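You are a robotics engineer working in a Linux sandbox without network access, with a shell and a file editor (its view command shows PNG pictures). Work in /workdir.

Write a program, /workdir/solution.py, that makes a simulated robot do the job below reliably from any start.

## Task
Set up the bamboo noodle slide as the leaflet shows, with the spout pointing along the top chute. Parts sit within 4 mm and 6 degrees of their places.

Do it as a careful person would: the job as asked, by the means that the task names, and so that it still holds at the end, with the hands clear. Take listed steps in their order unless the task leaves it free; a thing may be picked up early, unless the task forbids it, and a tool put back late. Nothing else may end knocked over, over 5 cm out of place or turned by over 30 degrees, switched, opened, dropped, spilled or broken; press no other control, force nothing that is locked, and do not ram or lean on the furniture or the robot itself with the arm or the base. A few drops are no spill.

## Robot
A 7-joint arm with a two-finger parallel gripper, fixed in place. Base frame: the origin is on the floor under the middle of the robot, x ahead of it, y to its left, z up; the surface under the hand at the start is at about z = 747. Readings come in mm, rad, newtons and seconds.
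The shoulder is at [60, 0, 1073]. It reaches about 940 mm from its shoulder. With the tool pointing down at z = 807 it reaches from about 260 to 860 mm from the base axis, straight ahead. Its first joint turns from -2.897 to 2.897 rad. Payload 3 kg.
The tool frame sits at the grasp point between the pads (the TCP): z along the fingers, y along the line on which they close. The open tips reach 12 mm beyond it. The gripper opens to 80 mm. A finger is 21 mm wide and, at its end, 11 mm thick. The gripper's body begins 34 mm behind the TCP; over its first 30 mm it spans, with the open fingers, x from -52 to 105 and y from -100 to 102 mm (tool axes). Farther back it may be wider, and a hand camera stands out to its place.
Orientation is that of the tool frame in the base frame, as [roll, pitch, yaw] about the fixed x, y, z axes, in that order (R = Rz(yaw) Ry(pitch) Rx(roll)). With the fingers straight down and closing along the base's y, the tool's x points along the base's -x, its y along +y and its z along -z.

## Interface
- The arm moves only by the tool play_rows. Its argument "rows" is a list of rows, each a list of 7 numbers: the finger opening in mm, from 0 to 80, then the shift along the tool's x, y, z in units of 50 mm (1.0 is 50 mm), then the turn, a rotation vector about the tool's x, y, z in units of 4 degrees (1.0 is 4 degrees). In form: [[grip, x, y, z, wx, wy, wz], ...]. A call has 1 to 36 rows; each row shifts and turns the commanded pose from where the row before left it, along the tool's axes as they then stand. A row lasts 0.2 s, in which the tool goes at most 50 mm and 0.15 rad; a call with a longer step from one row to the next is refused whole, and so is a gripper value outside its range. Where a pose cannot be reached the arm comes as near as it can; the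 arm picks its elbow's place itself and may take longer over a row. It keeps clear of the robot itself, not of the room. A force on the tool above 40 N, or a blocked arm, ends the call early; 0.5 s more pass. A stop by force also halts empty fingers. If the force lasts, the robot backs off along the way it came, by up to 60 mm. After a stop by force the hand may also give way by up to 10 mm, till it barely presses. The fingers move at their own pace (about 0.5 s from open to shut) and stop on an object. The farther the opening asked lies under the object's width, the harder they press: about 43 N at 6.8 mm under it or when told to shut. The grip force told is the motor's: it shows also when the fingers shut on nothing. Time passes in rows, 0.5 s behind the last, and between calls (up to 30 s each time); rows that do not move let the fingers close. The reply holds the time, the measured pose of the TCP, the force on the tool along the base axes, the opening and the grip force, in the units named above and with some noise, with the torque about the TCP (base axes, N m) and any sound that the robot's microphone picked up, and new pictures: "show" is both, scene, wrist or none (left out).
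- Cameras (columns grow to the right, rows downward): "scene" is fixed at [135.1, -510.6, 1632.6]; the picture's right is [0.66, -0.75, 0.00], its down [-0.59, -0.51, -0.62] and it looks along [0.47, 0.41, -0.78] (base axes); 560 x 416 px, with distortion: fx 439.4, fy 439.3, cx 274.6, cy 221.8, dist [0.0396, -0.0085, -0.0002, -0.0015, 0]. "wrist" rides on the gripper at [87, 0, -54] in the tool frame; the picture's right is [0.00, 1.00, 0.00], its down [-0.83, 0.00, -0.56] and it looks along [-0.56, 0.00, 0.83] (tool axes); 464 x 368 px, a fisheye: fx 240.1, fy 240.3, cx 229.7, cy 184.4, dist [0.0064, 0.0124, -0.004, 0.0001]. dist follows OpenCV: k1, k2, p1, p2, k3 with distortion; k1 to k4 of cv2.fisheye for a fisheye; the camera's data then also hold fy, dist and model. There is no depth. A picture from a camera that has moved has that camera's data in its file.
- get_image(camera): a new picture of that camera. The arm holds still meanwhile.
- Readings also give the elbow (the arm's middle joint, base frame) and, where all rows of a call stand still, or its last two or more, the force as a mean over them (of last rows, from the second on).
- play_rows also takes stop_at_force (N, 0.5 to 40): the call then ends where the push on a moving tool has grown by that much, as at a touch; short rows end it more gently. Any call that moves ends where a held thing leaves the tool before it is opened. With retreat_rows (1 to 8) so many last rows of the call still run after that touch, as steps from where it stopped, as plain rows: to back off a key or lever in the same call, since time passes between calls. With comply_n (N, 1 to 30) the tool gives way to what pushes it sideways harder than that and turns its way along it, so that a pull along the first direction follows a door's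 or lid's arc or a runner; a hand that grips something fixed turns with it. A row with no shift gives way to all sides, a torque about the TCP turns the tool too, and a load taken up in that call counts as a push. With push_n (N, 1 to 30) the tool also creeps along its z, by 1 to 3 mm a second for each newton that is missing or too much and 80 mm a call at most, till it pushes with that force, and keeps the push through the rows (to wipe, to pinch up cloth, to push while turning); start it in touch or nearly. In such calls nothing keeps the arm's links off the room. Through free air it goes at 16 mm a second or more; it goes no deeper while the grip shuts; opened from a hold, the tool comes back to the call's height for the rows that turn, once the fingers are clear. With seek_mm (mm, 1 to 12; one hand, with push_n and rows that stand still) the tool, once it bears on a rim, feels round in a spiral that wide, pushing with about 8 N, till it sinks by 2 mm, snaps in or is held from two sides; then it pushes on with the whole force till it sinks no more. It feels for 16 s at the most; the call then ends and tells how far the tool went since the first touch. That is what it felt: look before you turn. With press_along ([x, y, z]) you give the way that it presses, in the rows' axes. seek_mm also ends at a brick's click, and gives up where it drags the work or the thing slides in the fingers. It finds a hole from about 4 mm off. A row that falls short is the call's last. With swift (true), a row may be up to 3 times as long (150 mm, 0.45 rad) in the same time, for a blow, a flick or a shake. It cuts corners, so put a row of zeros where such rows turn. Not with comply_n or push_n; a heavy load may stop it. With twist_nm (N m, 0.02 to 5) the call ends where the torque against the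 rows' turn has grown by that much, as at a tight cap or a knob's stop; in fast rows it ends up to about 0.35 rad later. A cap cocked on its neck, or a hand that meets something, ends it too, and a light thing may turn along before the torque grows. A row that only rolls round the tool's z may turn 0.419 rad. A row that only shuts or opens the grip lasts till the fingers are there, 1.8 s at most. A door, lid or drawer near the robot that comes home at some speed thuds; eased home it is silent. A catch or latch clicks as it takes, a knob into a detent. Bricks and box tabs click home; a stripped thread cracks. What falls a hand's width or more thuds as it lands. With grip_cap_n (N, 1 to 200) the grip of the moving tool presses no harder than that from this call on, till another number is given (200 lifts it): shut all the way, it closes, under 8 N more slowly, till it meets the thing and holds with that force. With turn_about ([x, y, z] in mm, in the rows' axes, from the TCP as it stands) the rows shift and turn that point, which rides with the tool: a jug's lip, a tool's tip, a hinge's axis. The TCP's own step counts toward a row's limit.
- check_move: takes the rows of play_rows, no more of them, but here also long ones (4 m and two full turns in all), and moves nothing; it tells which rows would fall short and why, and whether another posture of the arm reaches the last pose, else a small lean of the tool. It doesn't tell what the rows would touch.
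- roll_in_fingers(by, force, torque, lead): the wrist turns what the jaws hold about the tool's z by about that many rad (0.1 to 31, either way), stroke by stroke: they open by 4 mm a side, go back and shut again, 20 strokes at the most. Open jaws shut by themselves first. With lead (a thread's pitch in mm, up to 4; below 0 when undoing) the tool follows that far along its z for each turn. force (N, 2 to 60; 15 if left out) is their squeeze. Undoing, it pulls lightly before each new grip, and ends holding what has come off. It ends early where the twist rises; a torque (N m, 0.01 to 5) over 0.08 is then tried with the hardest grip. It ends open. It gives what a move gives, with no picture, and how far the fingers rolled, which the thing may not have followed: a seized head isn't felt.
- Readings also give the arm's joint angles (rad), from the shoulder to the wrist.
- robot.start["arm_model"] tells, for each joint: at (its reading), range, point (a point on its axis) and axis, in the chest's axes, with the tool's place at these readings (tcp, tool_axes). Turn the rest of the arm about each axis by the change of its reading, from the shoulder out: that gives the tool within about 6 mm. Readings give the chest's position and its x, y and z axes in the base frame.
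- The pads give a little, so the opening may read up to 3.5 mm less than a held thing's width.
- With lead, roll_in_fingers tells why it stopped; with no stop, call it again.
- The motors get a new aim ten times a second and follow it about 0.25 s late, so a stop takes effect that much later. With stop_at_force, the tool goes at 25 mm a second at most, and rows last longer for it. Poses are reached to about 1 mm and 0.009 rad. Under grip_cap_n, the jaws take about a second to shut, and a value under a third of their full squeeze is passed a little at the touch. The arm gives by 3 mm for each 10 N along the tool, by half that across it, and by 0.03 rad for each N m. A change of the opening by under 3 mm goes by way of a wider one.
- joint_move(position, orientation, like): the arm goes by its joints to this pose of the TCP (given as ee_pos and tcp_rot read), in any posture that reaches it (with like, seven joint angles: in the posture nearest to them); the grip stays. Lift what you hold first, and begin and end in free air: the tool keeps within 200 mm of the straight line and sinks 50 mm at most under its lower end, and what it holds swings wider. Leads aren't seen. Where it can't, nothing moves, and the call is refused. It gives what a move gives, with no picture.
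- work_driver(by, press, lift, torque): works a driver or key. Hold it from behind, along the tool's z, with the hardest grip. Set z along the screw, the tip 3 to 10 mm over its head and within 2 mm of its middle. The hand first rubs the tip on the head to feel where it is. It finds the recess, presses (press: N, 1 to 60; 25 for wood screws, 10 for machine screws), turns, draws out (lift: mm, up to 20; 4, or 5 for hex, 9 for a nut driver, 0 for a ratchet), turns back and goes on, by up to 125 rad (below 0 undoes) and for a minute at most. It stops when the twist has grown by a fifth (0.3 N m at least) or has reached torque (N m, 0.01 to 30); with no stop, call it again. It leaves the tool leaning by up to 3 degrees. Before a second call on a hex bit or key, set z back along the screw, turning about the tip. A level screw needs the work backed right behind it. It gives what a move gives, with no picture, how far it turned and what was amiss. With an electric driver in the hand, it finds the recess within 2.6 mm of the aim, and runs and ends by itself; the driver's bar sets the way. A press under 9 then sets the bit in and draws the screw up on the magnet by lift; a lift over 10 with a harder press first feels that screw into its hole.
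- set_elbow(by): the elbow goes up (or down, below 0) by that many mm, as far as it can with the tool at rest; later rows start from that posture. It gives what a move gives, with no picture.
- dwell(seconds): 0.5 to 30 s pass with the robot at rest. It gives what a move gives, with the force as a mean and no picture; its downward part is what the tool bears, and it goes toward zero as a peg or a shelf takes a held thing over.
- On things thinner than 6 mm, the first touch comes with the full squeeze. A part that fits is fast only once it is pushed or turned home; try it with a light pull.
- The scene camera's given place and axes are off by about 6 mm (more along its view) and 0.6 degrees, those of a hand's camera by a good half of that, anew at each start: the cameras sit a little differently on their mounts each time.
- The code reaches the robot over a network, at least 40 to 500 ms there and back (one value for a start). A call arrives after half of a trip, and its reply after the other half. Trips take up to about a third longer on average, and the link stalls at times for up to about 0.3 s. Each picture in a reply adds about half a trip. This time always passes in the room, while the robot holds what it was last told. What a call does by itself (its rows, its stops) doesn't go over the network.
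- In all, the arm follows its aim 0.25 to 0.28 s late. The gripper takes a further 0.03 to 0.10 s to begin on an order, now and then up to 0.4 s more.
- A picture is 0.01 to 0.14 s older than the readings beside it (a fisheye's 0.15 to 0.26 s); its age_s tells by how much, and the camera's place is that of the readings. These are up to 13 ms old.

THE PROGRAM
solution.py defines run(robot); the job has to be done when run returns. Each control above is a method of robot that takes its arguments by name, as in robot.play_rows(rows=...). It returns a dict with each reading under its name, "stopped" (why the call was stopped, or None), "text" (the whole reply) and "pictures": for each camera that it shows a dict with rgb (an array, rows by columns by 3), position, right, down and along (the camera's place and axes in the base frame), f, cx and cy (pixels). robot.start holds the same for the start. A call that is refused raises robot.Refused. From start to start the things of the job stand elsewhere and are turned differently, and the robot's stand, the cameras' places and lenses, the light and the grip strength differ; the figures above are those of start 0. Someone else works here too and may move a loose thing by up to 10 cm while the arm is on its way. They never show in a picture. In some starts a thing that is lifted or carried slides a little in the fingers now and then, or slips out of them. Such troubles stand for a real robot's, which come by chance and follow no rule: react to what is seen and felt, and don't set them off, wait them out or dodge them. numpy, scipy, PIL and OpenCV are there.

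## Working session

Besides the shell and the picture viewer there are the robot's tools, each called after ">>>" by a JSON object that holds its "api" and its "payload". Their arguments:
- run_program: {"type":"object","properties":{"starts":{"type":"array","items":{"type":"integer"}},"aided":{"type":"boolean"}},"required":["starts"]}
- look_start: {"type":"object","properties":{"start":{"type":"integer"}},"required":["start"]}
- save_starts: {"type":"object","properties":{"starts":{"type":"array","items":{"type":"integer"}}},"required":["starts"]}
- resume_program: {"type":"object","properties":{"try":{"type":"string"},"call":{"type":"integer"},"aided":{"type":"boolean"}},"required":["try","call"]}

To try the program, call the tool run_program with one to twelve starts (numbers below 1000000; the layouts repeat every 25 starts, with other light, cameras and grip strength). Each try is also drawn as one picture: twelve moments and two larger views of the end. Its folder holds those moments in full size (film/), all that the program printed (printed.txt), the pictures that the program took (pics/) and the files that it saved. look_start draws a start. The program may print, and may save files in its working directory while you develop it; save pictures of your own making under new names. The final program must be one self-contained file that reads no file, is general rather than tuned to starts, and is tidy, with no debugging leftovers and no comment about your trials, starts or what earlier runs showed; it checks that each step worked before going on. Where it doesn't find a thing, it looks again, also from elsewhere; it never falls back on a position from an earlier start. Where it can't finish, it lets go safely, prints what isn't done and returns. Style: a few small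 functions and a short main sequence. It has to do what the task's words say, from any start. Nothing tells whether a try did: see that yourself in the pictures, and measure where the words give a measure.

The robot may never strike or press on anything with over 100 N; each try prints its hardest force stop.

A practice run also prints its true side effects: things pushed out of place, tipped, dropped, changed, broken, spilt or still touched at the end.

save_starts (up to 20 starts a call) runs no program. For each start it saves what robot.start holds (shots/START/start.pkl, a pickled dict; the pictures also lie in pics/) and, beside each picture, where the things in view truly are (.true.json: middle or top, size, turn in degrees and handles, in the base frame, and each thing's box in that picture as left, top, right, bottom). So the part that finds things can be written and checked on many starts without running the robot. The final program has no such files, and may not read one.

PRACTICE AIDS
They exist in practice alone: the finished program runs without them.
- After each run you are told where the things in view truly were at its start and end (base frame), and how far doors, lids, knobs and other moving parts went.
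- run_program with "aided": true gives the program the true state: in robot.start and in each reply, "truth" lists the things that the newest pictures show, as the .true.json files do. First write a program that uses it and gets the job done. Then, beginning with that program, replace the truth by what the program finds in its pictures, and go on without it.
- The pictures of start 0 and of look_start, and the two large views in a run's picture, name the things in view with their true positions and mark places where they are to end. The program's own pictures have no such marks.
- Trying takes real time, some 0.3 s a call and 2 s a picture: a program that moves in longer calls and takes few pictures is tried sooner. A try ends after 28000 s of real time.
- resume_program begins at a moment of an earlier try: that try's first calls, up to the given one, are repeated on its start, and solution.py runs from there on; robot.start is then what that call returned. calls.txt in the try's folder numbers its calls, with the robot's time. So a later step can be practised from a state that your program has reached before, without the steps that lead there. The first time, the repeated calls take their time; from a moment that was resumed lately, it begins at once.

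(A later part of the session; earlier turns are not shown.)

```bash
cd /workdir && ls && wc -l src/*.py && cat src/a_model.py src/b_view.py
```

```text
build.py
cam.py
colstat.py
dev.py
fitb.py
fitb2.py
lib0.py
mont.py
mount0.npy
pics
pics.py
runs
shots
solution.py
spies.py
src
start0
t1.py
t10.py
t2.py
t3.py
t4.py
t5.py
t6.py
t7.py
t8.py
t9.py
tl.py
tr.py
unw.py
v
wrap.py
x1.py
  288 src/a_model.py
  195 src/b_view.py
  123 src/c_find.py
  175 src/d_plan.py
   75 src/e_arm.py
  158 src/f_survey.py
  215 src/g_job.py
 1229 total
"""Sets up the bamboo noodle slide in the leaflet's order.

Parts are found by fitting their outlines to the hand camera's pictures. Each is gripped where the
hand has room, measured in the fingers, fed into its place by touch and looked at again.
Lengths are in mm, angles in rad, and a pose is a 4 x 4 matrix in the base frame.
"""
from collections import Counter, namedtuple
from dataclasses import dataclass
from itertools import islice, product

import cv2
import numpy as np
from numpy.linalg import inv, norm
from scipy.spatial.transform import Rotation

# ---------------------------------------------------------------- geometry

UP = np.array([0.0, 0.0, 1.0])
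DEG = np.pi / 180


def pose(at=(0, 0, 0), yaw=0.0, pitch=0.0, roll=0.0):
    T = np.eye(4)
    T[:3, :3] = Rotation.from_euler("xyz", [roll, pitch, yaw]).as_matrix()
    T[:3, 3] = at
    return T


def twist(six):
    """The pose made of a shift and a rotation vector."""
    T = pose(six[:3])
    T[:3, :3] = Rotation.from_rotvec(six[3:]).as_matrix()
    return T


def untwist(T):
    return np.r_[T[:3, 3], Rotation.from_matrix(T[:3, :3]).as_rotvec()]


def shifted(T, by):
    out = T.copy()
    out[:3, 3] += by
    return out


def apply(T, points):
    return np.asarray(points, float) @ T[:3, :3].T + T[:3, 3]


def unit(v):
    return v / (norm(v, axis=-1, keepdims=True) + 1e-9)


def heading(T):
    return np.arctan2(T[1, 0], T[0, 0])


def wrap(angle):
    return (angle + np.pi) % (2 * np.pi) - np.pi


def dot(a, b):
    return (a * b).sum(axis=-1)


def angle_between(a, b):
    return np.arccos(np.clip(dot(unit(a), unit(b)), -1, 1))


def spaced(lo, hi, step):
    """Middles of equal cells that fill a range."""
    n = max(1, round((hi - lo) / step))
    return lo + (np.arange(n) + 0.5) * (hi - lo) / n


# A solid is a box, cut down to the space between two cylinders about its own z axis.
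Solid = namedtuple("Solid", "T lo hi outer inner wall cap")
NO_LIMIT = 1e4


def box(lo, hi, colour=None, T=np.eye(4)):
    return Solid(T, np.array(lo, float), np.array(hi, float), NO_LIMIT, 0.0, colour, colour)


def tube(outer, inner, z0, z1, wall=None, cap=None, T=np.eye(4), half=False):
    lo, hi = [0 if half else -outer, -outer, z0], [outer, outer, z1]
    return Solid(T, np.array(lo, float), np.array(hi, float), outer, inner, wall, cap)


def placed(solids, T):
    return [s._replace(T=T @ s.T) for s in solids]


def distance(solids, points):
    """Distance of each point from the nearest solid, below zero inside one."""
    best = np.full(len(points), np.inf)
    for s in solids:
        p = (points - s.T[:3, 3]) @ s.T[:3, :3]
        d = np.maximum(s.lo - p, p - s.hi)
        if s.outer < NO_LIMIT:
            r = np.hypot(p[:, 0], p[:, 1])
            d[:, 0] = np.maximum(d[:, 0], np.maximum(r - s.outer, s.inner - r) if s.inner else r - s.outer)
            d[:, 1] = -NO_LIMIT
        best = np.minimum(best, norm(np.maximum(d, 0), axis=1) + np.minimum(d.max(axis=1), 0))
    return best


def hidden(solids, eye, points):
    """Which points have a solid between them and the eye."""
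    length = norm(points - eye, axis=1)
    rays = (points - eye) / length[:, None]
    covered = np.zeros(len(points), bool)
    for s in solids:
        o, d = (eye - s.T[:3, 3]) @ s.T[:3, :3], s.T[:3, :3].T @ rays.T + 1e-9
        a, b = (s.lo - o)[:, None] / d, (s.hi - o)[:, None] / d
        t0, t1 = np.maximum(np.minimum(a, b).max(axis=0), 0), np.minimum(np.maximum(a, b).min(axis=0), length - 1)
        if (t1 <= t0).all():
            continue
        flat = d[0] ** 2 + d[1] ** 2
        middle = -(o[:2] @ d[:2]) / flat
        miss = o[:2] @ o[:2] - flat * middle ** 2
        halves = [np.sqrt(np.maximum(r * r - miss, 0) / flat) for r in (s.outer - 0.4, s.inner)]
        chords = [np.maximum(np.minimum(t1, middle + h) - np.maximum(t0, middle - h), 0) for h in halves]
        covered |= chords[0] - chords[1] > 0.5
    return covered


# ---------------------------------------------------------------- the things

# Colours as log(green / red), log(blue / green), both taken against the board's, with their
# spreads, and whether such a face is lighter than what borders it.
PINE, CREAM, GREEN, STRAW, CEDAR, PEG, PAPER, WOOD = range(8)
COLOURS = np.array([[0.00, 0.00, 0.11, 0.16, 1],
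                    [0.05, -0.06, 0.10, 0.20, 1],
                    [0.25, -0.58, 0.15, 0.32, 0],
                    [-0.06, -0.30, 0.08, 0.17, 1],
                    [-0.30, -0.16, 0.13, 0.18, 1],
                    [-0.07, -0.08, 0.11, 0.20, 1],
                    [0.09, 0.16, 0.07, 0.12, 1],
                    [-0.22, -0.09, 0.10, 0.16, 0]])


def ring_rows(radius, z, inward, normal, colour, step, centre=(0, 0)):
    """Outline rows along a circle; the two directions are given as (outward, upward) parts."""
    a = spaced(0, 2 * np.pi, min(step / radius, 0.4))
    out = np.c_[np.cos(a), np.sin(a), 0 * a]
    return np.c_[out * radius + [*centre, z], out * inward[0] + UP * inward[1],
                 out * normal[0] + UP * normal[1], 0 * a + colour]


def face_rows(s, axis, side, step):
    """Outline rows along the four borders of one face of a box."""
    rows, axes, ends = [], np.eye(3), {-1: s.lo, 1: s.hi}
    for across, end in product({0, 1, 2} - {axis}, (-1, 1)):
        along = 3 - axis - across
        for t in spaced(s.lo[along], s.hi[along], step):
            p = axes[axis] * ends[side] + axes[across] * ends[end] + axes[along] * t
            rows.append(np.r_[p, -end * axes[across], side * axes[axis], s.cap])
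    return np.array(rows)


def outline(s, step):
    """A solid's sharp borders: point, direction into the face, the face's normal, its colour."""
    rows = [np.zeros((0, 10))]
    if s.outer == NO_LIMIT and s.cap is not None:
        rows.append(face_rows(s, 2, 1, step))
    elif s.outer < NO_LIMIT:
        for z, side in ((s.lo[2], -1), (s.hi[2], 1)):
            if s.wall is not None:
                rows.append(ring_rows(s.outer, z, (0, -side), (1, 0), s.wall, step))
            for radius, way in ((s.outer, -1), (s.inner, 1)):
                if radius and s.cap is not None:
                    rows.append(ring_rows(radius, z, (way, 0), (0, side), s.cap, step))
    rows = np.vstack(rows)
    return turned_rows(s.T, rows[rows[:, 0] >= s.lo[0]])


def turned_rows(T, rows):
    R = T[:3, :3].T
    return np.hstack([apply(T, rows[:, :3]), rows[:, 3:6] @ R, rows[:, 6:9] @ R, rows[:, 9:]])


def flanks(s, eye, step):
    """Outline rows along the two lines where a round wall turns away from the eye."""
    e = apply(inv(s.T), eye)
    away = norm(e[:2])
    if s.wall is None or away <= s.outer:
        return np.zeros((0, 10))
    zs = spaced(s.lo[2], s.hi[2], step)
    side = np.repeat([-1, 1], len(zs))
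    a = np.arctan2(e[1], e[0]) + side * np.arccos(s.outer / away)
    x, y, o = np.cos(a), np.sin(a), 0 * a
    rows = np.transpose([x * s.outer, y * s.outer, np.tile(zs, 2), -x, -y, o, side * y, -side * x, o, o + s.wall])
    return turned_rows(s.T, rows[rows[:, 0] >= s.lo[0]])


def skin(s, step):
    """Points spread over a solid's outside."""
    lines = [np.linspace(a, b, int((b - a) / step) + 2) for a, b in zip(s.lo, s.hi)]
    if s.outer == NO_LIMIT:
        p = np.array(list(product(*lines)))
        return apply(s.T, p[((p == s.lo) | (p == s.hi)).any(axis=1)])
    a = np.linspace(0, 2 * np.pi, 4 * int(s.outer * 1.6 / step + 2), endpoint=False)
    rings = [(s.outer, z) for z in lines[2]] + [(s.inner, s.hi[2])] * bool(s.inner)
    p = np.vstack([np.c_[r * np.cos(a), r * np.sin(a), 0 * a + z] for r, z in rings])
    return apply(s.T, p[p[:, 0] >= s.lo[0] - 1e-6])


class Shape:
    """A kind of thing. Its origin is the middle of its foot and its z points up."""

    def __init__(self, name, solids, step=3.0, coarse=7.0, extra=()):
        self.name, self.solids, self.step = name, solids, step
        rows = np.vstack([outline(s, step) for s in solids] + list(extra))
        self.rows = rows[distance(solids, rows[:, :3] + 0.5 * rows[:, 3:6] + 0.5 * rows[:, 6:9]) > 0]
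        self.points = np.vstack([skin(s, coarse) for s in solids])
        self.height = self.points[:, 2].max()
        self.middle = UP * self.height / 2
        self.size = norm(self.points - self.middle, axis=1).max()


TABLE_Z, BOARD_THICK = 747.0, 26.0
POST_RADIUS, PEG_LENGTH = 13.0, 12.0
CHUTE_SLOPE, CHUTE_RIM = 3.45 * DEG, 52.0


def post_shape(name, height):
    shoulder = height - PEG_LENGTH
    return Shape(name + " post", [tube(POST_RADIUS, 0, 0, shoulder, GREEN, GREEN),
                                  tube(5, 0, shoulder, height - 1, PEG), tube(4.4, 0, shoulder, height, None, PEG)])


def cup_shape(name, height, *more):
    return Shape(name, [tube(24, 20, 0, height, GREEN, CREAM), tube(22, 0, 0, 5), *more])


def chute_shape(name, length, feet):
    """Water runs along x, from the closed end to the open one."""
    end, rim = length / 2, pose((1.4, 0, CHUTE_RIM), pitch=CHUTE_SLOPE)
    lying = rim @ pose(pitch=90 * DEG)
    return Shape(name, [tube(24, 20, -end, end, GREEN, CREAM, lying, half=True),
                        tube(20, 0, -end + 3, -end + 7, T=lying, half=True),
                        box((-end, -24, -1), (end, -20, 0), CREAM, rim),
                        box((-end, 20, -1), (end, 24, 0), CREAM, rim),
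                        box((-end + 3, -20, -1), (-end + 7, 20, 0), CREAM, rim),
                        *[box((x - 14, -25, 0), (x + 14, 25, 33 - x * CHUTE_SLOPE)) for x in (-feet, feet)]], step=4.0)


TUB = Shape("tub", [tube(52, 47.2, 0, 50, None, CEDAR), tube(50, 0, 0, 6)])
SIEVE = Shape("sieve", [tube(56, 52, 28, 42, STRAW, STRAW), tube(44, 38, 14, 28), tube(37, 0, 0, 14)])
CUP = cup_shape("dipping cup", 55)
SPOUT_CUP = cup_shape("spout cup", 78, tube(4, 0, 24, 62, STRAW, STRAW, pose(UP * 30, pitch=98 * DEG)))
SHORTEST, SHORT, TALL, TALLEST = POSTS = [
    post_shape(*kind) for kind in (("shortest", 70), ("short", 116), ("tall", 162), ("tallest", 212))]
LONG_CHUTE, SHORT_CHUTE = CHUTES = chute_shape("long chute", 270, 60), chute_shape("short chute", 170, 40)

HOLES = ([(-125, -55, 53), (-20, 3, 25), (60, 3, 25)]
         + [(x, y, 13.5) for x, y in ((-20, -70), (100, -70), (145, -15), (145, 65), (60, 75), (-60, 75), (-170, 75))])
BOARD = Shape("board", [box((-200, -120, 0), (200, 120, BOARD_THICK), PINE)], step=8.0, coarse=10.0,
              extra=[ring_rows(r, BOARD_THICK, (1, 0), (0, 1), PINE, 5.0, (x, y)) for x, y, r in HOLES])
HOLDER, HOLDER_FLOOR = Shape("holder", [box((-195, -24, 0), (195, 24, 20))], coarse=10.0), 4.0
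LEAFLET_LEAN, LEAFLET_SLANT = 28 * DEG, 297.0
LEAFLET = Shape("leaflet", [box((-210, 0, -2), (210, LEAFLET_SLANT, 0), PAPER, pose(roll=90 * DEG - LEAFLET_LEAN))],
                step=8.0, coarse=12.0)


def fingers(opening):
    """The two fingers in the tool frame, thicker towards their roots."""
    parts = []
    for side, (z0, z1, thick) in product((-1, 1), ((0, 12, 12), (-12, 0, 17), (-23, -12, 22), (-34, -23, 27))):
        y0, y1 = sorted((side * opening / 2, side * (opening / 2 + thick)))
        parts.append(box((-10.5, y0, z0), (10.5, y1, z1)))
    return parts


PALM = box((-23, -102, -55), (23, 102, -34))
HAND = [PALM, box((-32, -102, -105), (32, 102, -55)), box((-53, -18, -92), (-20, 18, -45)),
        box((72, -14, -80), (108, 14, -40)), box((20, -6, -105), (90, 6, -60)),
        box((-44, -92, -150), (44, 92, -105)), tube(52, 0, -290, -105)]

# The leaflet's steps: the part, its place on the board, its height over the sockets' floor and its turn.
SOCKET_FLOOR = 8.0
STEPS = [(shape, pose((x, y, SOCKET_FLOOR + z), turn * DEG)) for shape, x, y, z, turn in (
    (TUB, -125, -55, 0, 0), (SIEVE, -125, -55, 22, 0), (CUP, -20, 3, 0, 0), (CUP, 60, 3, 0, 0),
    (SHORTEST, -20, -70, 0, 0), (SHORTEST, 100, -70, 0, 0), (SHORT, 145, -15, 0, 0), (SHORT, 145, 65, 0, 0),
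    (TALL, 60, 75, 0, 0), (TALL, -60, 75, 0, 0), (TALLEST, -170, 75, 0, 0),
    (LONG_CHUTE, 40, -70, 58, 180), (SHORT_CHUTE, 145, 25, 104, -90), (LONG_CHUTE, 0, 75, 150, 0),
    (SPOUT_CUP, -170, 75, 200, 0))]


# ---------------------------------------------------------------- pictures

@dataclass(eq=False)
class Thing:
    shape: Shape
    T: np.ndarray

    def solids(self):
        return placed(self.shape.solids, self.T)

    def points(self):
        return apply(self.T, self.shape.points)

    def middle(self):
        return apply(self.T, self.shape.middle)


class Camera:
    """What is learnt about one camera: the error of its mount and the board's colour in it."""

    def __init__(self):
        self.mount, self.tint = np.eye(4), np.array([-0.11, -0.25], np.float32)


def tool_pose(reading):
    roll, pitch, yaw = reading["tcp_rot"]
    return pose(reading["ee_pos"], yaw, pitch, roll)


class View:
    """One picture, with the hand as it stood then."""

    def __init__(self, reading, name, camera):
        self.lens, self.camera, self.tool = reading["pictures"][name], camera, tool_pose(reading)
        self.given = pose(self.lens["position"])
        self.given[:3, :3] = Rotation.from_matrix(
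            np.transpose([self.lens[k] for k in ("right", "down", "along")])).as_matrix()
        self.rgb = cv2.GaussianBlur(self.lens["rgb"].astype(np.float32), (0, 0), 0.6)
        self.fisheye = self.lens["model"] == "fisheye"
        self.hand = placed(fingers(reading["gripper_width"]) + ([PALM] if self.fisheye else HAND), self.tool)

    @property
    def T(self):
        return self.given @ self.camera.mount

    def project(self, points):
        T, lens, k = self.T, self.lens, self.lens["dist"]
        x, y, z = np.moveaxis((points - T[:3, 3]) @ T[:3, :3], -1, 0)
        if self.fisheye:
            r = np.hypot(x, y) + 1e-9
            a = np.arctan2(r, z)
            scale = a * np.polyval([k[3], k[2], k[1], k[0], 1], a * a) / r
            u, v = x * scale, y * scale
        else:
            x, y = (np.clip(c / np.maximum(z, 1), -1.2, 1.2) for c in (x, y))
            r = x * x + y * y
            scale = np.polyval([k[4], k[1], k[0], 1], r) + 2 * (k[2] * y + k[3] * x)
            u, v = x * scale + k[3] * r, y * scale + k[2] * r
        return np.stack([u * lens["f"] + lens["cx"], v * lens["fy"] + lens["cy"]], -1)

    def inside(self, uv):
        half = np.array(self.rgb.shape[1::-1]) / 2
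        framed = (np.abs(uv - half) < half - 4).all(axis=-1)
        return framed & (norm(uv - half, axis=-1) < 245) if self.fisheye else framed

    def sees(self, points, solids=()):
        seen = self.inside(self.project(points))
        seen[seen] = ~hidden([*self.hand, *solids], self.T[:3, 3], points[seen])
        return seen

    def sample(self, uv):
        """Colours at a two-dimensional array of picture points."""
        return cv2.remap(self.rgb, uv.astype(np.float32), None, cv2.INTER_LINEAR, borderMode=cv2.BORDER_REPLICATE)

    def likeness(self, rgb, colour):
        """How well colours suit the given kind, from 0 to 1."""
        c = COLOURS[colour]
        off = (chroma(rgb) - self.camera.tint - c[..., :2]) / c[..., 2:4]
        return np.exp(-0.5 * (off ** 2).sum(axis=-1) ** 2 / 2)


def chroma(rgb):
    return np.diff(np.log(rgb + 4), axis=-1)


def visible_rows(thing, view, solids):
    eye = view.T[:3, 3]
    round_walls = [s for s in thing.solids() if s.outer < NO_LIMIT]
    rows = turned_rows(thing.T, thing.shape.rows)
    rows = rows[(unit(eye - rows[:, :3]) * rows[:, 6:9]).sum(axis=1) > 0.2]
    rows = np.vstack([rows] + [flanks(s, eye, thing.shape.step) for s in round_walls])
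    return rows[view.sees(rows[:, :3], thing.solids() + solids)]


def find_edges(view, rows, reach):
    """Looks across the outline for each row's edge, up to reach (mm) away.

    Gives how far off it lies (px), how clear it is, and how that offset follows the point (px / mm).
    """
    p, inward, colour = rows[:, :3], rows[:, 3:6], rows[:, 9].astype(int)[:, None]
    uv = view.project(p)
    slopes = np.stack([view.project(p + 0.1 * e) - uv for e in np.eye(3)], -1) / 0.1
    across = unit(np.einsum("nij,nj->ni", slopes, np.cross(inward, rows[:, 6:9]))[:, ::-1] * [1, -1])
    follow = np.einsum("ni,nij->nj", across, slopes)
    outward = -np.sign((follow * inward).sum(axis=1))[:, None]
    across, follow = across * outward, follow * outward
    spread = np.clip(reach * norm(follow, axis=1), 1.5, 30)[:, None]
    steps = np.arange(-np.ceil(spread.max()) - 2.5, np.ceil(spread.max()) + 2.6, 0.5)
    line = view.sample(uv[:, None] + across[:, None] * steps[:, None])
    change = norm(line[:, 4:-2] - line[:, 2:-4], axis=2)
    before, peak, after = change[:, :-2], change[:, 1:-1], change[:, 2:]
    own, other, steps = line[:, 1:-7], line[:, 7:-1], steps[4:-4]
    light, dark = own.mean(axis=2) + 10, other.mean(axis=2) + 10
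    differs = np.maximum(1 - view.likeness(other, colour), COLOURS[colour, 4] * np.clip(8 * (1 - dark / light), 0, 1))
    clear = np.tanh(12 * peak / (light + dark + 60)) * view.likeness(own, colour) * differs
    clear *= (peak >= before) & (peak > after) & (np.abs(steps) <= spread)
    pick = np.arange(len(p)), (clear * np.exp(-(steps / spread) ** 2)).argmax(axis=1)
    fine = 0.25 * (after - before)[pick] / np.maximum((2 * peak - before - after)[pick], 1e-6)
    return steps[pick[1]] + np.clip(fine, -0.25, 0.25), clear[pick], follow


def edge_terms(thing, view, solids, reach):
    """The outline's points, their offsets, weights and slopes, and how well each is borne out."""
    rows = visible_rows(thing, view, solids)
    if not len(rows):
        return rows, np.zeros(0), np.zeros(0), np.zeros((0, 3)), np.zeros(0)
    offset, clear, follow = find_edges(view, rows, reach)
    slack = np.maximum(0.4 * reach * norm(follow, axis=1), 0.6)
    weight = clear / (1 + (offset / slack) ** 2)
    near = np.abs(offset) < np.maximum(1.2, 0.9 * norm(follow, axis=1))
    return rows, offset, weight, follow, near * np.minimum(2 * clear, 1)


def slopes_about(T, rows, follow):
    """How the offsets follow a twist of the frame T."""
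    R = T[:3, :3]
    return np.c_[follow @ R, np.cross(rows[:, :3] - T[:3, 3], follow) @ R]


def solids_near(things, spot, radius):
    return [s for t in things if norm(t.middle() - spot) < radius + t.shape.size for s in t.solids()]


def support(thing, rows, borne):
    """The share of an outline that the pictures bear out; each colour counts, and each end of a long thing."""
    x, end = apply(inv(thing.T), rows[:, :3])[:, 0], thing.shape.points[:, 0].max()
    kinds = 3 * rows[:, 9] + np.sign(x) * (np.abs(x) > max(end - 10, 70))
    groups = [borne[kinds == kind] for kind in np.unique(kinds)]
    shares, weights = [g.mean() + 0.02 for g in groups], [np.sqrt(len(g)) for g in groups]
    return float(np.exp(np.average(np.log(shares), weights=weights))) if len(rows) >= 12 else 0.0


ON_TABLE = np.array([30, 30, 0.01, 1e-4, 1e-4, 0.5])
ANYHOW = np.array([30, 30, 5, 0.1, 0.1, 0.5])
Fit = namedtuple("Fit", "thing support count")


def fit(thing, views, others=(), play=ON_TABLE, reaches=(8, 5, 3, 2, 1), pivot=None):
    """Moves a thing onto its edges. Play is how far it may be off along and about the pivot's axes."""
    pivot = pose(thing.middle()) if pivot is None else pivot
    solids, grip, state = solids_near(others, thing.middle(), 200), inv(pivot) @ thing.T, np.zeros(6)
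    for reach in (*reaches, reaches[-1]):
        frame = pivot @ twist(state)
        guess = Thing(thing.shape, frame @ grip)
        rows, offset, weight, follow, borne = map(
            np.concatenate, zip(*[edge_terms(guess, v, solids, reach) for v in views]))
        J = slopes_about(frame, rows, follow)
        step = np.linalg.solve(J.T * weight @ J + np.diag(play ** -2.0), J.T * weight @ offset - state / play ** 2)
        state = untwist(twist(state) @ twist(step))
    return Fit(Thing(thing.shape, pivot @ twist(state) @ grip), support(guess, rows, borne), len(rows))


def calibrate(board, views, others=(), reaches=(10, 7, 4, 2, 1.5, 1, 1), board_play=ON_TABLE):
    """Finds the board's place and the error of one camera's mount together."""
    camera, solids = views[0].camera, [s for t in others for s in t.solids()]
    play = np.r_[board_play, 3, 3, 3, 0.01, 0.01, 0.01]
    for reach in reaches:
        H = np.diag(play ** -2.0)
        g = -np.r_[np.zeros(6), untwist(camera.mount)] / play ** 2
        for view in views:
            rows, offset, weight, follow, _ = edge_terms(board, view, solids, reach)
            J = np.c_[slopes_about(board.T, rows, follow), -slopes_about(view.T, rows, follow)]
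            H, g = H + J.T * weight @ J, g + J.T * weight @ offset
        step = np.linalg.solve(H, g)
        board.T, camera.mount = board.T @ twist(step[:6]), camera.mount @ twist(step[6:])


def learn_tint(board, views):
    spots = apply(board.T, [(x, y, BOARD_THICK) for x in range(-120, 121, 20) for y in (42, 103)])
    colours = np.vstack([v.sample(v.project(spots)[None])[0][v.sees(spots)] for v in views])
    colours = colours[colours[:, 0] < 235]
    if len(colours) > 10:
        views[0].camera.tint = np.median(chroma(colours), axis=0)
```

```bash
cd /workdir && cat src/c_find.py src/d_plan.py
```

```text
# ---------------------------------------------------------------- finding things

CELL = 2.5


class Chart:
    """The pictures laid over a patch of the table, as colour borders at any height above it."""

    def __init__(self, views, T, half_x, half_y):
        self.views, self.T, self.layers, self.looks, self.found = views, T, {}, {}, {}
        xs, ys = np.arange(-half_x, half_x, CELL), np.arange(-half_y, half_y, CELL)
        self.cells = np.dstack([*np.meshgrid(xs, ys), np.zeros((len(ys), len(xs)))])
        self.masks = [self.free_pixels(view) for view in views]

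    @staticmethod
    def free_pixels(view):
        mask = view.inside(np.dstack(np.meshgrid(*map(np.arange, view.rgb.shape[1::-1])))).astype(np.uint8)
        for s in view.hand:
            for u, v in view.project(skin(s, 3)).astype(int).tolist():
                cv2.circle(mask, (u, v), 7 if view.fisheye else 3, 0, -1)
        return mask

    def look(self, index, colour):
        if (index, colour) not in self.looks:
            view = self.views[index]
            like, light = view.likeness(view.rgb, colour), view.rgb.mean(axis=2) + 10
            if COLOURS[colour, 4]:
                like = like * np.clip(light / cv2.GaussianBlur(light, (0, 0), 9) - 0.4, 0, 1.2)
            self.looks[index, colour] = like.astype(np.float32)
        return self.looks[index, colour]

    def borders(self, height, colour):
        """The way in which a colour sets in at each cell, as an x and a y part."""
        if (height, colour) not in self.layers:
            total, count = 0, 0.5
            coarse = apply(self.T, self.cells + UP * height)[::2, ::2]
            for i, view in enumerate(self.views):
                uv = cv2.pyrUp(view.project(coarse).astype(np.float32), dstsize=self.cells.shape[1::-1])
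                seen = cv2.remap(self.masks[i], uv, None, cv2.INTER_NEAREST)
                dy, dx = np.gradient(cv2.remap(self.look(i, colour), uv, None, cv2.INTER_LINEAR))
                total, count = total + seen * np.array([dx, dy]) / (np.hypot(dx, dy) + 0.15), count + seen
            self.layers[height, colour] = [np.pad(part, 130).astype(np.float32) for part in total / count]
        return self.layers[height, colour]

    def scores(self, rows):
        h, w = self.cells.shape[:2]
        total = np.zeros((h, w), np.float32)
        for x, y, z, dx, dy, *_, colour in rows.tolist():
            i, j = 130 + round(y / CELL), 130 + round(x / CELL)
            for part, way in zip(self.borders(5 * round(z / 5), int(colour)), (dx, dy)):
                cv2.scaleAdd(part[i:i + h, j:j + w], way, total, total)
        return total / len(rows)

    def guesses(self, shape, rest, yaw_step, number):
        """The likeliest poses of a shape that lies as the rest pose says."""
        key = shape, rest.tobytes()
        if key not in self.found:
            self.found[key] = self.peaks(shape, rest, yaw_step)
        return self.found[key][:number]

    def peaks(self, shape, rest, yaw_step):
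        eye = np.array([1.0, 0, 3000])
        solids = placed(shape.solids, rest)
        rows = np.vstack([turned_rows(rest, shape.rows)] + [flanks(s, eye, shape.step) for s in solids])
        rows = rows[(rows[:, 8] > 0.3) & (rows[:, 2] < 230) & ~hidden(solids, eye, rows[:, :3])]
        rows = rows[np.linspace(0, len(rows) - 1, min(len(rows), 120)).astype(int)]
        best, best_yaw = np.full(self.cells.shape[:2], -1, np.float32), np.zeros(self.cells.shape[:2])
        for yaw in np.arange(0, 360, yaw_step) * DEG:
            score = self.scores(turned_rows(pose(yaw=yaw), rows))
            best_yaw[score > best] = yaw
            best = np.maximum(best, score)
        peaks = np.argwhere((best == cv2.dilate(best, np.ones((9, 9)))) & (best > 0.4 * best.max()))
        peaks = sorted(map(tuple, peaks), key=lambda cell: -best[cell])[:40]
        return [Thing(shape, self.T @ pose(self.cells[cell], best_yaw[cell]) @ rest) for cell in peaks]


def find_board(view, around, half):
    chart = Chart([view], pose((*around, TABLE_Z)), *half)
    fits = [fit(guess, [view], reaches=(12, 8, 5, 3)) for guess in chart.guesses(BOARD, np.eye(4), 3, 5)]
    return max(fits, key=lambda f: f.support)


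def best_views(thing, views, others, number=3):
    """The pictures that show most of a thing, and from nearest."""
    solids = solids_near(others, thing.middle(), 200)
    points = thing.points()[::max(1, len(thing.shape.points) // 40)]
    return sorted(views, key=lambda v: -v.sees(points, solids).mean() / norm(v.T[:3, 3] - thing.middle()))[:number]


def lookalikes(thing):
    """Poses, in its own frame, in which a thing can be mistaken for itself."""
    shape, poses = thing.shape, [np.eye(4)]
    if shape in CHUTES:
        return [pose((x, 0, 0), yaw) for x in (-14, -7, 0, 7, 14) for yaw in (0, np.pi)]
    if lies(thing):
        poses = [pose(UP * z) @ T for z in (-12, -6, 0, 6, 12) for T in (np.eye(4), pose(UP * shape.height, roll=np.pi))]
    if shape is SPOUT_CUP:
        poses = [T @ pose(yaw=yaw) for T in poses[len(poses) // 2 - 1:][:2] for yaw in np.arange(0, 360, 12) * DEG]
    return poses


def settle(thing, views, others, play):
    """The best fit near a rough pose."""
    trials = [fit(Thing(thing.shape, thing.T @ T), views, others, play, (4, 2)) for T in lookalikes(thing)]
    return fit(max(trials, key=lambda f: f.support).thing, views, others, play, (3, 2, 1))


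def overlaps(thing, others):
    """Whether a thing would share its space with one of the others."""
    points, near = thing.points()[::2], [t for t in others if norm(t.middle() - thing.middle()) < 400]
    return any((distance(t.solids(), points) < (-3 if t.shape is BOARD else 1)).mean() > 0.03 for t in near)


def search(chart, shape, others, rest, play=ON_TABLE):
    """The likeliest thing of a shape that lies as the rest pose says and isn't one of the others."""
    yaw_step = 360 if rest[2, 2] > 0.9 and shape not in (LEAFLET, *CHUTES) else min(500 / shape.size, 12)
    guesses = list(islice((g for g in chart.guesses(shape, rest, yaw_step, 40) if not overlaps(g, others)), 4))
    fits = [fit(g, best_views(g, chart.views, others), others, play, (8, 5, 3, 2)) for g in guesses]
    fits = sorted((f for f in fits if not overlaps(f.thing, others)), key=lambda f: -f.support)[:2]
    fits = [settle(f.thing, best_views(f.thing, chart.views, others), others, play) for f in fits]
    return max(fits, key=lambda f: f.support, default=Fit(None, 0.0, 0))


# ---------------------------------------------------------------- where the hand can go

SHOULDER = np.array([60.0, 0.0, 1073.0])
UPPER_ARM, FOREARM, WRIST_BEHIND, WRIST_ASIDE = 326.6, 392.8, 214.0, 88.0
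WRIST_AND_FOREARM = [tube(66, 0, -140, 65, T=pose(roll=90 * DEG)), box((-300, -70, -66), (0, 140, 66))]
DOWNWARD = np.diag([-1.0, 1, -1, 1])
AMPLE, OVER_LOW_THINGS = 30.0, TABLE_Z + 92


def hand_pose(at, yaw=0.0, lean=0.0, roll=0.0):
    """Fingers down and leaning towards the yaw's direction, with the camera on the opposite side."""
    return pose(at, yaw, -lean, roll) @ DOWNWARD


Posture = namedtuple("Posture", "stretch swivel roll wrist")


def posture(Ts):
    """For tool poses, with the elbow up: the arm's stretch, the forearm's swivel, the hand's roll, the wrist's pose."""
    x, y, z, tcp = np.moveaxis(np.asarray(Ts)[..., :3, :], -1, 0)
    wrist = behind = tcp - WRIST_BEHIND * z - SHOULDER
    for _ in range(4):
        stretch = norm(wrist, axis=-1, keepdims=True)
        bend = np.arccos(np.minimum(1, (stretch ** 2 + FOREARM ** 2 - UPPER_ARM ** 2) / (2 * stretch * FOREARM)))
        rise, ahead = np.arcsin(wrist[..., 2:] / stretch) - bend, unit(wrist * [1, 1, 0])
        forearm, above = np.cos(rise) * ahead + np.sin(rise) * UP, np.cos(rise) * UP - np.sin(rise) * ahead
        out = unit(forearm - dot(forearm, z)[..., None] * z)
        wrist = behind - WRIST_ASIDE * out
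    left, frames = np.cross(out, z), np.array(Ts)
    frames[..., :3, :] = np.stack([forearm, left, np.cross(forearm, left), wrist + SHOULDER], -1)
    roll = wrap(np.arctan2(dot(out, y), -dot(out, x)) + 45 * DEG) - 45 * DEG
    return Posture(norm(wrist, axis=-1), angle_between(frames[..., :3, 2], above), roll, frames)


def ease(Ts):
    """Room left to the arm's nearest limit, in degrees or the like."""
    stretch, swivel, roll, _ = posture(Ts)
    return np.min([(719 - stretch) * 1.5, stretch - 250, 75 - swivel / DEG, 158 - abs(roll / DEG + 45)], axis=0)


def corners_of(solids):
    return np.vstack([apply(s.T, list(product(*zip(s.lo, s.hi)))) for s in solids])


def room(solids, points, Ts):
    """For each tool pose, the gap from solids that ride with the tool to the table and a cloud of points."""
    corners = corners_of(solids)
    lo, hi, gaps = corners.min(axis=0) - AMPLE, corners.max(axis=0) + AMPLE, []
    for T in Ts:
        p = (points - T[:3, 3]) @ T[:3, :3]
        gaps.append(p[((p > lo) & (p < hi)).all(axis=1)])
    every = np.split(distance(solids, np.vstack(gaps)), np.cumsum([len(p) for p in gaps])[:-1])
    return np.array([d.min(initial=min(AMPLE, apply(T, corners)[:, 2].min() - TABLE_Z)) for d, T in zip(every, Ts)])


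def forearm_room(Ts, points):
    return room(WRIST_AND_FOREARM, points[points[:, 2] > OVER_LOW_THINGS - 20], posture(Ts).wrist)


def hand_room(Ts, opening, points):
    """The fingers, which the camera sees, may pass closer than the hand; the forearm needs more room."""
    return np.min([3 * room(fingers(opening), points, Ts) + 2, room(HAND, points, Ts), forearm_room(Ts, points)], axis=0)


def cloud(things):
    return np.vstack([t.points() for t in things])


def polar(T):
    """Distance, bearing, height, and the hand's three angles with its turn counted as the wrist does."""
    x, y, z = T[:3, 3]
    roll, pitch, yaw = Rotation.from_matrix((T @ DOWNWARD)[:3, :3]).as_euler("xyz")
    bearing, wrist = np.arctan2(y, x), posture(T).roll
    return np.array([np.hypot(x, y), bearing, z, wrap(yaw - bearing + wrist) - wrist, -pitch, roll])


def from_polar(c):
    return hand_pose((c[0] * np.cos(c[1]), c[0] * np.sin(c[1]), c[2]), c[1] + c[3], c[4], c[5])


def sweep(stops, step=35.0):
    """Poses through polar places, each within one row of the last."""
    poses = []
    for a, b in zip(stops, stops[1:]):
        d = b - a
        n = int(max(norm([d[0], d[1] * max(a[0], b[0]), d[2]]) / step, (abs(d[1] + d[3]) + norm(d[4:])) / 0.13)) + 1
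        poses += [from_polar(a + d * (i + 1) / n) for i in range(n)]
    return poses


def route(start, goal, solids, points):
    """A way up and across to above the goal that keeps the solids clear; in a pinch it draws the arm in."""
    a, b, ways = polar(start), polar(goal), []
    hang = max(T[2, 3] - apply(T, corners_of(solids))[:, 2].min() for T in (start, goal))
    for height, drawn_in in product(np.arange(max(a[2], b[2], OVER_LOW_THINGS + hang), 1300, 25), (False, True)):
        stops = [np.r_[c[:2], height, c[3:]] for c in (a, b)]
        if drawn_in:
            stops[1:1] = [np.r_[min(c[0], 600), c[1:]] for c in stops]
        across = sweep(stops, 15)
        if ease([from_polar(stops[0])] + across).min() > 3:
            ways.append((min(room(solids, points, across).min(), forearm_room(across, points).min()), [a, *stops]))
            if ways[-1][0] > 22:
                break
    gap, stops = max(ways, key=lambda way: way[0], default=(0, None))
    return sweep(stops) if gap > 5 else None


# A hold is the tool's pose in a part's frame, with the jaws' opening on the way in and the part's width.
Hold = namedtuple("Hold", "T opening width cost")
Plan = namedtuple("Plan", "hold pick place gap")
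LEANS = np.array([0, 12, -12, 24, -24, 33, -33, 40, -40, 47, -47]) * DEG
LYING_LEANS = np.array([38, 45, 52, 60, 90, -90, -45, -52, -60]) * DEG
FREE_SPINS = np.arange(0, 360, 10) * DEG


def lies(part):
    return part.T[2, 2] < 0.7


def grips(part, rough):
    """Where a part can be gripped, as (place, the hand's turn, width, cost); rough grips only do to set it down."""
    shape, top = part.shape, part.shape.height
    if shape in (TUB, SIEVE):
        return [((0, 49.6, 46) if shape is TUB else (0, 54, 44), yaw, 5, 0) for yaw in (0, np.pi)]
    if shape in CHUTES:
        return [((x, 0, CHUTE_RIM - 3 - x * CHUTE_SLOPE), yaw, 48, abs(x) / 5)
                for x in (0, -25, 25) + (-50, 50, -72, 72) * rough for yaw in (0, np.pi)]
    if shape in POSTS:
        spots = [(-7, 0, top - 30), (-7, 0, top / 2)] if lies(part) else [(0, 0, top - 25), (0, 0, top - 17)]
        return [(at, 0, 26, 3 * i) for i, at in enumerate(spots)]
    yaws = FREE_SPINS[::2] if shape is SPOUT_CUP else [np.pi]
    return [((0, 0, top - (18 if lies(part) else 10)), yaw, 48, 6 * (np.cos(yaw) > 0.4)) for yaw in yaws]


def holds(part, rough):
    """The ways to hold a part, the best first, but for turns that leave the part as it is."""
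    every = [Hold(hand_pose(at, yaw, lean), width + spare, width, cost + extra + 14 * min(lean ** 2, 0.7))
             for (at, yaw, width, cost), lean, (spare, extra)
             in product(grips(part, rough), LYING_LEANS if lies(part) else LEANS, ((22, 0), (10, 3)))]
    gaps = [distance(HAND, apply(inv(h.T), part.shape.points)).min() for h in every]
    return sorted((h for h, gap in zip(every, gaps) if gap > 5), key=lambda h: h.cost)


def best_stand(T, shape, hold, points, lift):
    """The roomiest tool pose for a hold on a part at T, as (merit, gap, pose); the merit is 0 at best."""
    tools = np.array([T @ pose(yaw=a) @ hold.T for a in ([0] if shape in (*CHUTES, SPOUT_CUP) else FREE_SPINS)])
    slack = np.minimum(ease(tools), ease([shifted(tool, UP * lift) for tool in tools]))
    usable = (slack > 14) & (tools[:, 2, 2] < -0.55)
    if not usable.any():
        return -np.inf, 0, None
    tools, gaps = tools[usable], hand_room(tools[usable], hold.opening, points)
    merits = -np.maximum(18 - gaps, 0) ** 2 / 12 - 8 * np.exp(-slack[usable] / 20) - 0.3 * abs(posture(tools).roll)
    best = merits.argmax()
    return merits[best], gaps[best], tools[best]


def lift_height(T, others):
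    """How far a part at T has to rise to pass over its neighbours."""
    points = cloud([t for t in others if t.shape is not LEAFLET])
    return max(60, points[norm(points[:, :2] - T[:2, 3], axis=1) < 130, 2].max(initial=0) + 15 - T[2, 3])


def plan(part, target, others, rough=False):
    """The best hold for taking a part to its target, or None where the arm can't reach."""
    points, best, top = cloud(others), None, -np.inf
    ends = [(T, points[norm(points[:, :2] - T[:2, 3], axis=1) < 200 + 2 * (points[:, 2] - TABLE_Z)], lift_height(T, others)) for T in (part.T, target)]
    for hold in holds(part, rough):
        if -hold.cost < top:
            break
        pick, place = (best_stand(T, part.shape, hold, near, lift) for T, near, lift in ends)
        if pick[0] + place[0] - hold.cost > top:
            best, top = Plan(hold, pick[2], place[2], min(pick[1], place[1])), pick[0] + place[0] - hold.cost
    return best
```

```bash
cd /workdir && cat src/e_arm.py src/f_survey.py
```

```text
# ---------------------------------------------------------------- the arm

class Mishap(Exception):
    """A move didn't go as planned."""


class Defeat(Exception):
    """The job can't be finished."""


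class Arm:
    def __init__(self, robot):
        self.robot, self.reading, self.camera = robot, robot.start, Camera()
        self.aim, self.opening, self.load = self.T, 80.0, None

    @property
    def T(self):
        return tool_pose(self.reading)

    @property
    def width(self):
        return self.reading["gripper_width"]

    def play(self, poses, still=0, show=None, **options):
        """Goes through the poses, and tells why it was stopped if it was."""
        path = [self.aim, *poses]
        steps = [untwist(inv(a) @ b) for a, b in zip(path, poses)] + [np.zeros(6)] * still
        rows = [[float(v) for v in (self.opening, *s[:3] / 50, *s[3:] / (4 * DEG))] for s in steps]
        while rows:
            batch, rows = rows[:36], rows[36:]
            self.reading = self.robot.play_rows(rows=batch, **options, **({"show": show} if show and not rows else {}))
            if self.reading["stopped"] or "push_n" in options or "comply_n" in options:
                self.aim = self.T
                return self.reading["stopped"]
        self.aim = self.steadied(path[-1])
        return None

    def steadied(self, aim):
        """The commanded pose isn't told: it is reckoned from the rows and drawn towards the readings."""
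        off = untwist(inv(aim) @ self.T)
        shares = [max(0.3, 1 - lag / (norm(part) + 1e-9)) for part, lag in ((off[:3], 1.0), (off[3:], 0.007))]
        return aim @ twist(off * np.repeat(shares, 3))

    def line(self, goal, step):
        shift, turn = goal[:3, 3] - self.aim[:3, 3], untwist(inv(self.aim) @ goal)[3:]
        n = int(max(norm(shift), norm(turn) * 300) / step) + 1
        return [shifted(self.aim @ twist(np.r_[0, 0, 0, turn * i / n]), shift * i / n) for i in range(1, n + 1)]

    def follow(self, poses, **options):
        """A move through free air."""
        why = self.play(poses, **options)
        if why:
            raise Mishap(why)

    def move(self, goal, step=30.0, **options):
        self.follow(self.line(goal, step), **options)

    def look(self, goal=None, step=30.0, **options):
        """Moves straight to the goal, if there is one, and takes a picture at rest."""
        self.follow([] if goal is None else self.line(goal, step), still=2, show="wrist", **options)
        return View(self.reading, "wrist", self.camera)

    def cross(self, goal, things):
        """Goes up and across to above the goal, if there is a free way."""
        solids = HAND + fingers(max(self.width, self.opening)) + (self.load.solids() if self.load else [])
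        way = route(self.aim, goal, solids, cloud(things))
        if way:
            self.follow(way)
        return bool(way)

    def jaws(self, opening):
        self.opening = opening
        self.play([], still=1)


# ---------------------------------------------------------------- looking round

CAMERA_AT, CLEAR_SIGHT = np.array([87.0, 0, -54]), np.array([-0.41, 0, 0.91])
ABOVE_ALL, FAINT = TABLE_Z + 300, 0.27
# Spots in the board's frame and how the hand is turned for each: a first round, and a second from elsewhere.
ROUNDS = [[(-380, -20, 0), (-450, 120, 50), (-230, 250, -50), (80, 240, 40), (400, 130, -50), (400, -30, 30)],
          [(520, 50, 100), (250, 250, -60), (0, 0, 90), (-100, 350, 10), (-400, 330, -30), (-540, 0, -60), (-300, 0, 110)]]
KIT = [TALLEST, TALL, TALL, SHORT, SHORT, TUB, SIEVE, SPOUT_CUP, CUP, CUP,
       LONG_CHUTE, LONG_CHUTE, SHORT_CHUTE, SHORTEST, SHORTEST]


def upright_like(T, target, shape):
    """The target, turned as the part at T is where its turn doesn't matter."""
    return target if shape in (*CHUTES, SPOUT_CUP) else pose(target[:3, 3], heading(T))


def sits(part, target):
    off = inv(upright_like(part.T, target, part.shape)) @ part.T
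    return norm(apply(off, part.shape.middle) - part.shape.middle) < 3 and norm(untwist(off)[3:]) < 4 * DEG


class Bench:
    """What is known to stand on the table."""

    def __init__(self, board):
        self.board, self.fixtures, self.parts, self.lost, self.extent = board, [board], [], [], None

    def things(self, *without):
        return [t for t in self.fixtures + self.parts if t not in without]

    def placed(self):
        """For each of the leaflet's steps, the part that sits in its place, or None."""
        return [next((t for t in self.parts if t.shape is shape and t not in self.lost and sits(t, self.board.T @ spot)),
                     None) for shape, spot in STEPS]

    def missing(self):
        have = Counter(t.shape for t in self.parts)
        return [shape for i, shape in enumerate(KIT) if KIT[:i].count(shape) >= have[shape]]


def viewpoint(spot, turn, lowest, things):
    """A tool pose from which the camera has a clear sight of a spot."""
    for height, lean in product(np.arange(lowest, 1250, 30), np.array([-15, 0, 15, 30, -30]) * DEG):
        T = hand_pose((0, 0, 0), np.arctan2(spot[1], spot[0]) + turn * DEG, lean)
        eye, ray = apply(T, CAMERA_AT), apply(T, CLEAR_SIGHT)
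        T[:3, 3] = spot - eye + ray * (height + eye[2] - spot[2]) / ray[2]
        if ease(T) > 20 and hand_room([T], 80, cloud(things))[0] > 22:
            return T
    return None


def look_at(arm, spots, things, lowest=ABOVE_ALL):
    """Pictures of the spots, each given with the hand's turn, as far as the arm gets there."""
    arm.opening = 80.0
    stands = [viewpoint(spot, turn, lowest, things) for spot, turn in spots]
    return [arm.look(T) for T in stands if T is not None and arm.cross(T, things)]


def spots_of(board, spots):
    return [(apply(board.T, (x, y, 0)), turn) for x, y, turn in spots]


def locate_board(arm):
    """The board from the scene camera, then from the hand's."""
    scene = View(arm.robot.start, "scene", Camera())
    for turn in (0, 70, -70):
        rough = find_board(scene, (420, 200), (450, 550))
        spot = rough.thing.T[:3, 3] if rough.support > 0.4 else apply(pose(yaw=turn * DEG / 2), (550, 0, TABLE_Z))
        view = look_at(arm, [(spot, turn)], [Thing(BOARD, pose(spot))])[0]
        near = find_board(view, spot[:2], (300, 300))
        if near.support > 0.4:
            learn_tint(near.thing, [view])
            return near.thing, [view]
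        scene = View(arm.robot.get_image(camera="scene"), "scene", Camera())
    raise Defeat("the board wasn't found")


def holder_of(posts):
    """The holder lies under the row of longer posts."""
    feet = np.array([p.T[:2, 3] for p in posts])
    a, b = max(product(feet, feet), key=lambda ends: norm(ends[0] - ends[1]))
    return Thing(HOLDER, pose((*(a + b) / 2, TABLE_Z), np.arctan2(*(b - a)[::-1])))


def survey(arm):
    """Finds the board, the leaflet and every part, and learns the camera's errors on the way."""
    board, views = locate_board(arm)
    bench = Bench(board)
    for spots in ROUNDS:
        views += look_at(arm, spots_of(board, spots), [board])
        calibrate(board, views)
        learn_tint(board, views)
        chart = Chart(views, board.T @ pose((0, 100, 0)), 680, 380)
        bench.fixtures, bench.parts = [board], []
        for shape in [LEAFLET] + KIT:
            found = search(chart, shape, bench.things(), pose(UP * HOLDER_FLOOR * (shape in POSTS[1:])))
            if found.support > FAINT:
                (bench.fixtures if shape is LEAFLET else bench.parts).append(found.thing)
        if not bench.missing() and len(bench.fixtures) > 1:
            break
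    else:
        raise Defeat("not found: " + (", ".join(shape.name for shape in bench.missing()) or "leaflet"))
    bench.fixtures.append(holder_of([t for t in bench.parts if t.shape in POSTS[1:]]))
    bench.extent = cv2.convexHull(cloud(bench.things())[:, :2].astype(np.float32))
    close = look_at(arm, spots_of(board, [(60, 0, 100), (-60, 0, -80)]), bench.things(), 890)
    calibrate(board, views + close, bench.things(board), reaches=(4, 2, 1.5, 1, 1))
    for part in bench.parts:
        part.T = fit(part, best_views(part, views, bench.things(part)), bench.things(part), reaches=(3, 2, 1)).thing.T
    return bench


def rests(shape):
    """How a part may come to lie, on the table or on the board."""
    ways = [np.eye(4)]
    if shape not in (TUB, SIEVE, *CHUTES):
        ways.append(pose((-shape.height / 2, 0, shape.solids[0].outer), pitch=90 * DEG))
    return [shifted(T, UP * z) for T in ways for z in (0, BOARD_THICK)]


def refit(part, views, bench, play=ON_TABLE):
    others = bench.things(part)
    return fit(part, best_views(part, views, others), others, play, (6, 4, 2, 1))


def review(bench, views):
    """Notes as lost the parts that the pictures should show and don't."""
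    for part in bench.parts:
        near = [view for view in views if norm(view.T[:3, 3] - part.middle()) < 420]
        if near and part not in bench.lost:
            seen = refit(part, near, bench)
            if seen.count > 100 and (seen.support < FAINT or norm(seen.thing.middle() - part.middle()) > 5):
                bench.lost.append(part)


def find_again(bench, part, chart):
    others = bench.things(*bench.lost)
    fits = [search(chart, part.shape, others, rest, ANYHOW) for rest in rests(part.shape)]
    best = max([refit(part, chart.views, bench, ANYHOW), *fits], key=lambda f: f.support * (f.count > 60))
    if best.support > FAINT + 0.05:
        part.T = best.thing.T
        bench.lost.remove(part)


def take_stock(arm, bench):
    """Looks for lost parts: where they were last, then all over the table, then from elsewhere."""
    views, close = [], [(np.r_[t.T[:2, 3], TABLE_Z], turn) for t in bench.lost for turn in (0, 70, -70)]
    for spots, lowest in [(close, TABLE_Z + 230)] + [(spots_of(bench.board, r), ABOVE_ALL) for r in ROUNDS]:
        views += look_at(arm, spots, bench.things(*bench.lost), lowest)
        if views:
            review(bench, views)
            chart = Chart(views, bench.board.T @ pose((0, 100, 0)), 680, 380)
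            for part in sorted(bench.lost, key=lambda t: -t.shape.size):
                find_again(bench, part, chart)
            if not bench.lost:
                return
    raise Defeat("not found: " + ", ".join(t.shape.name for t in bench.lost))
```

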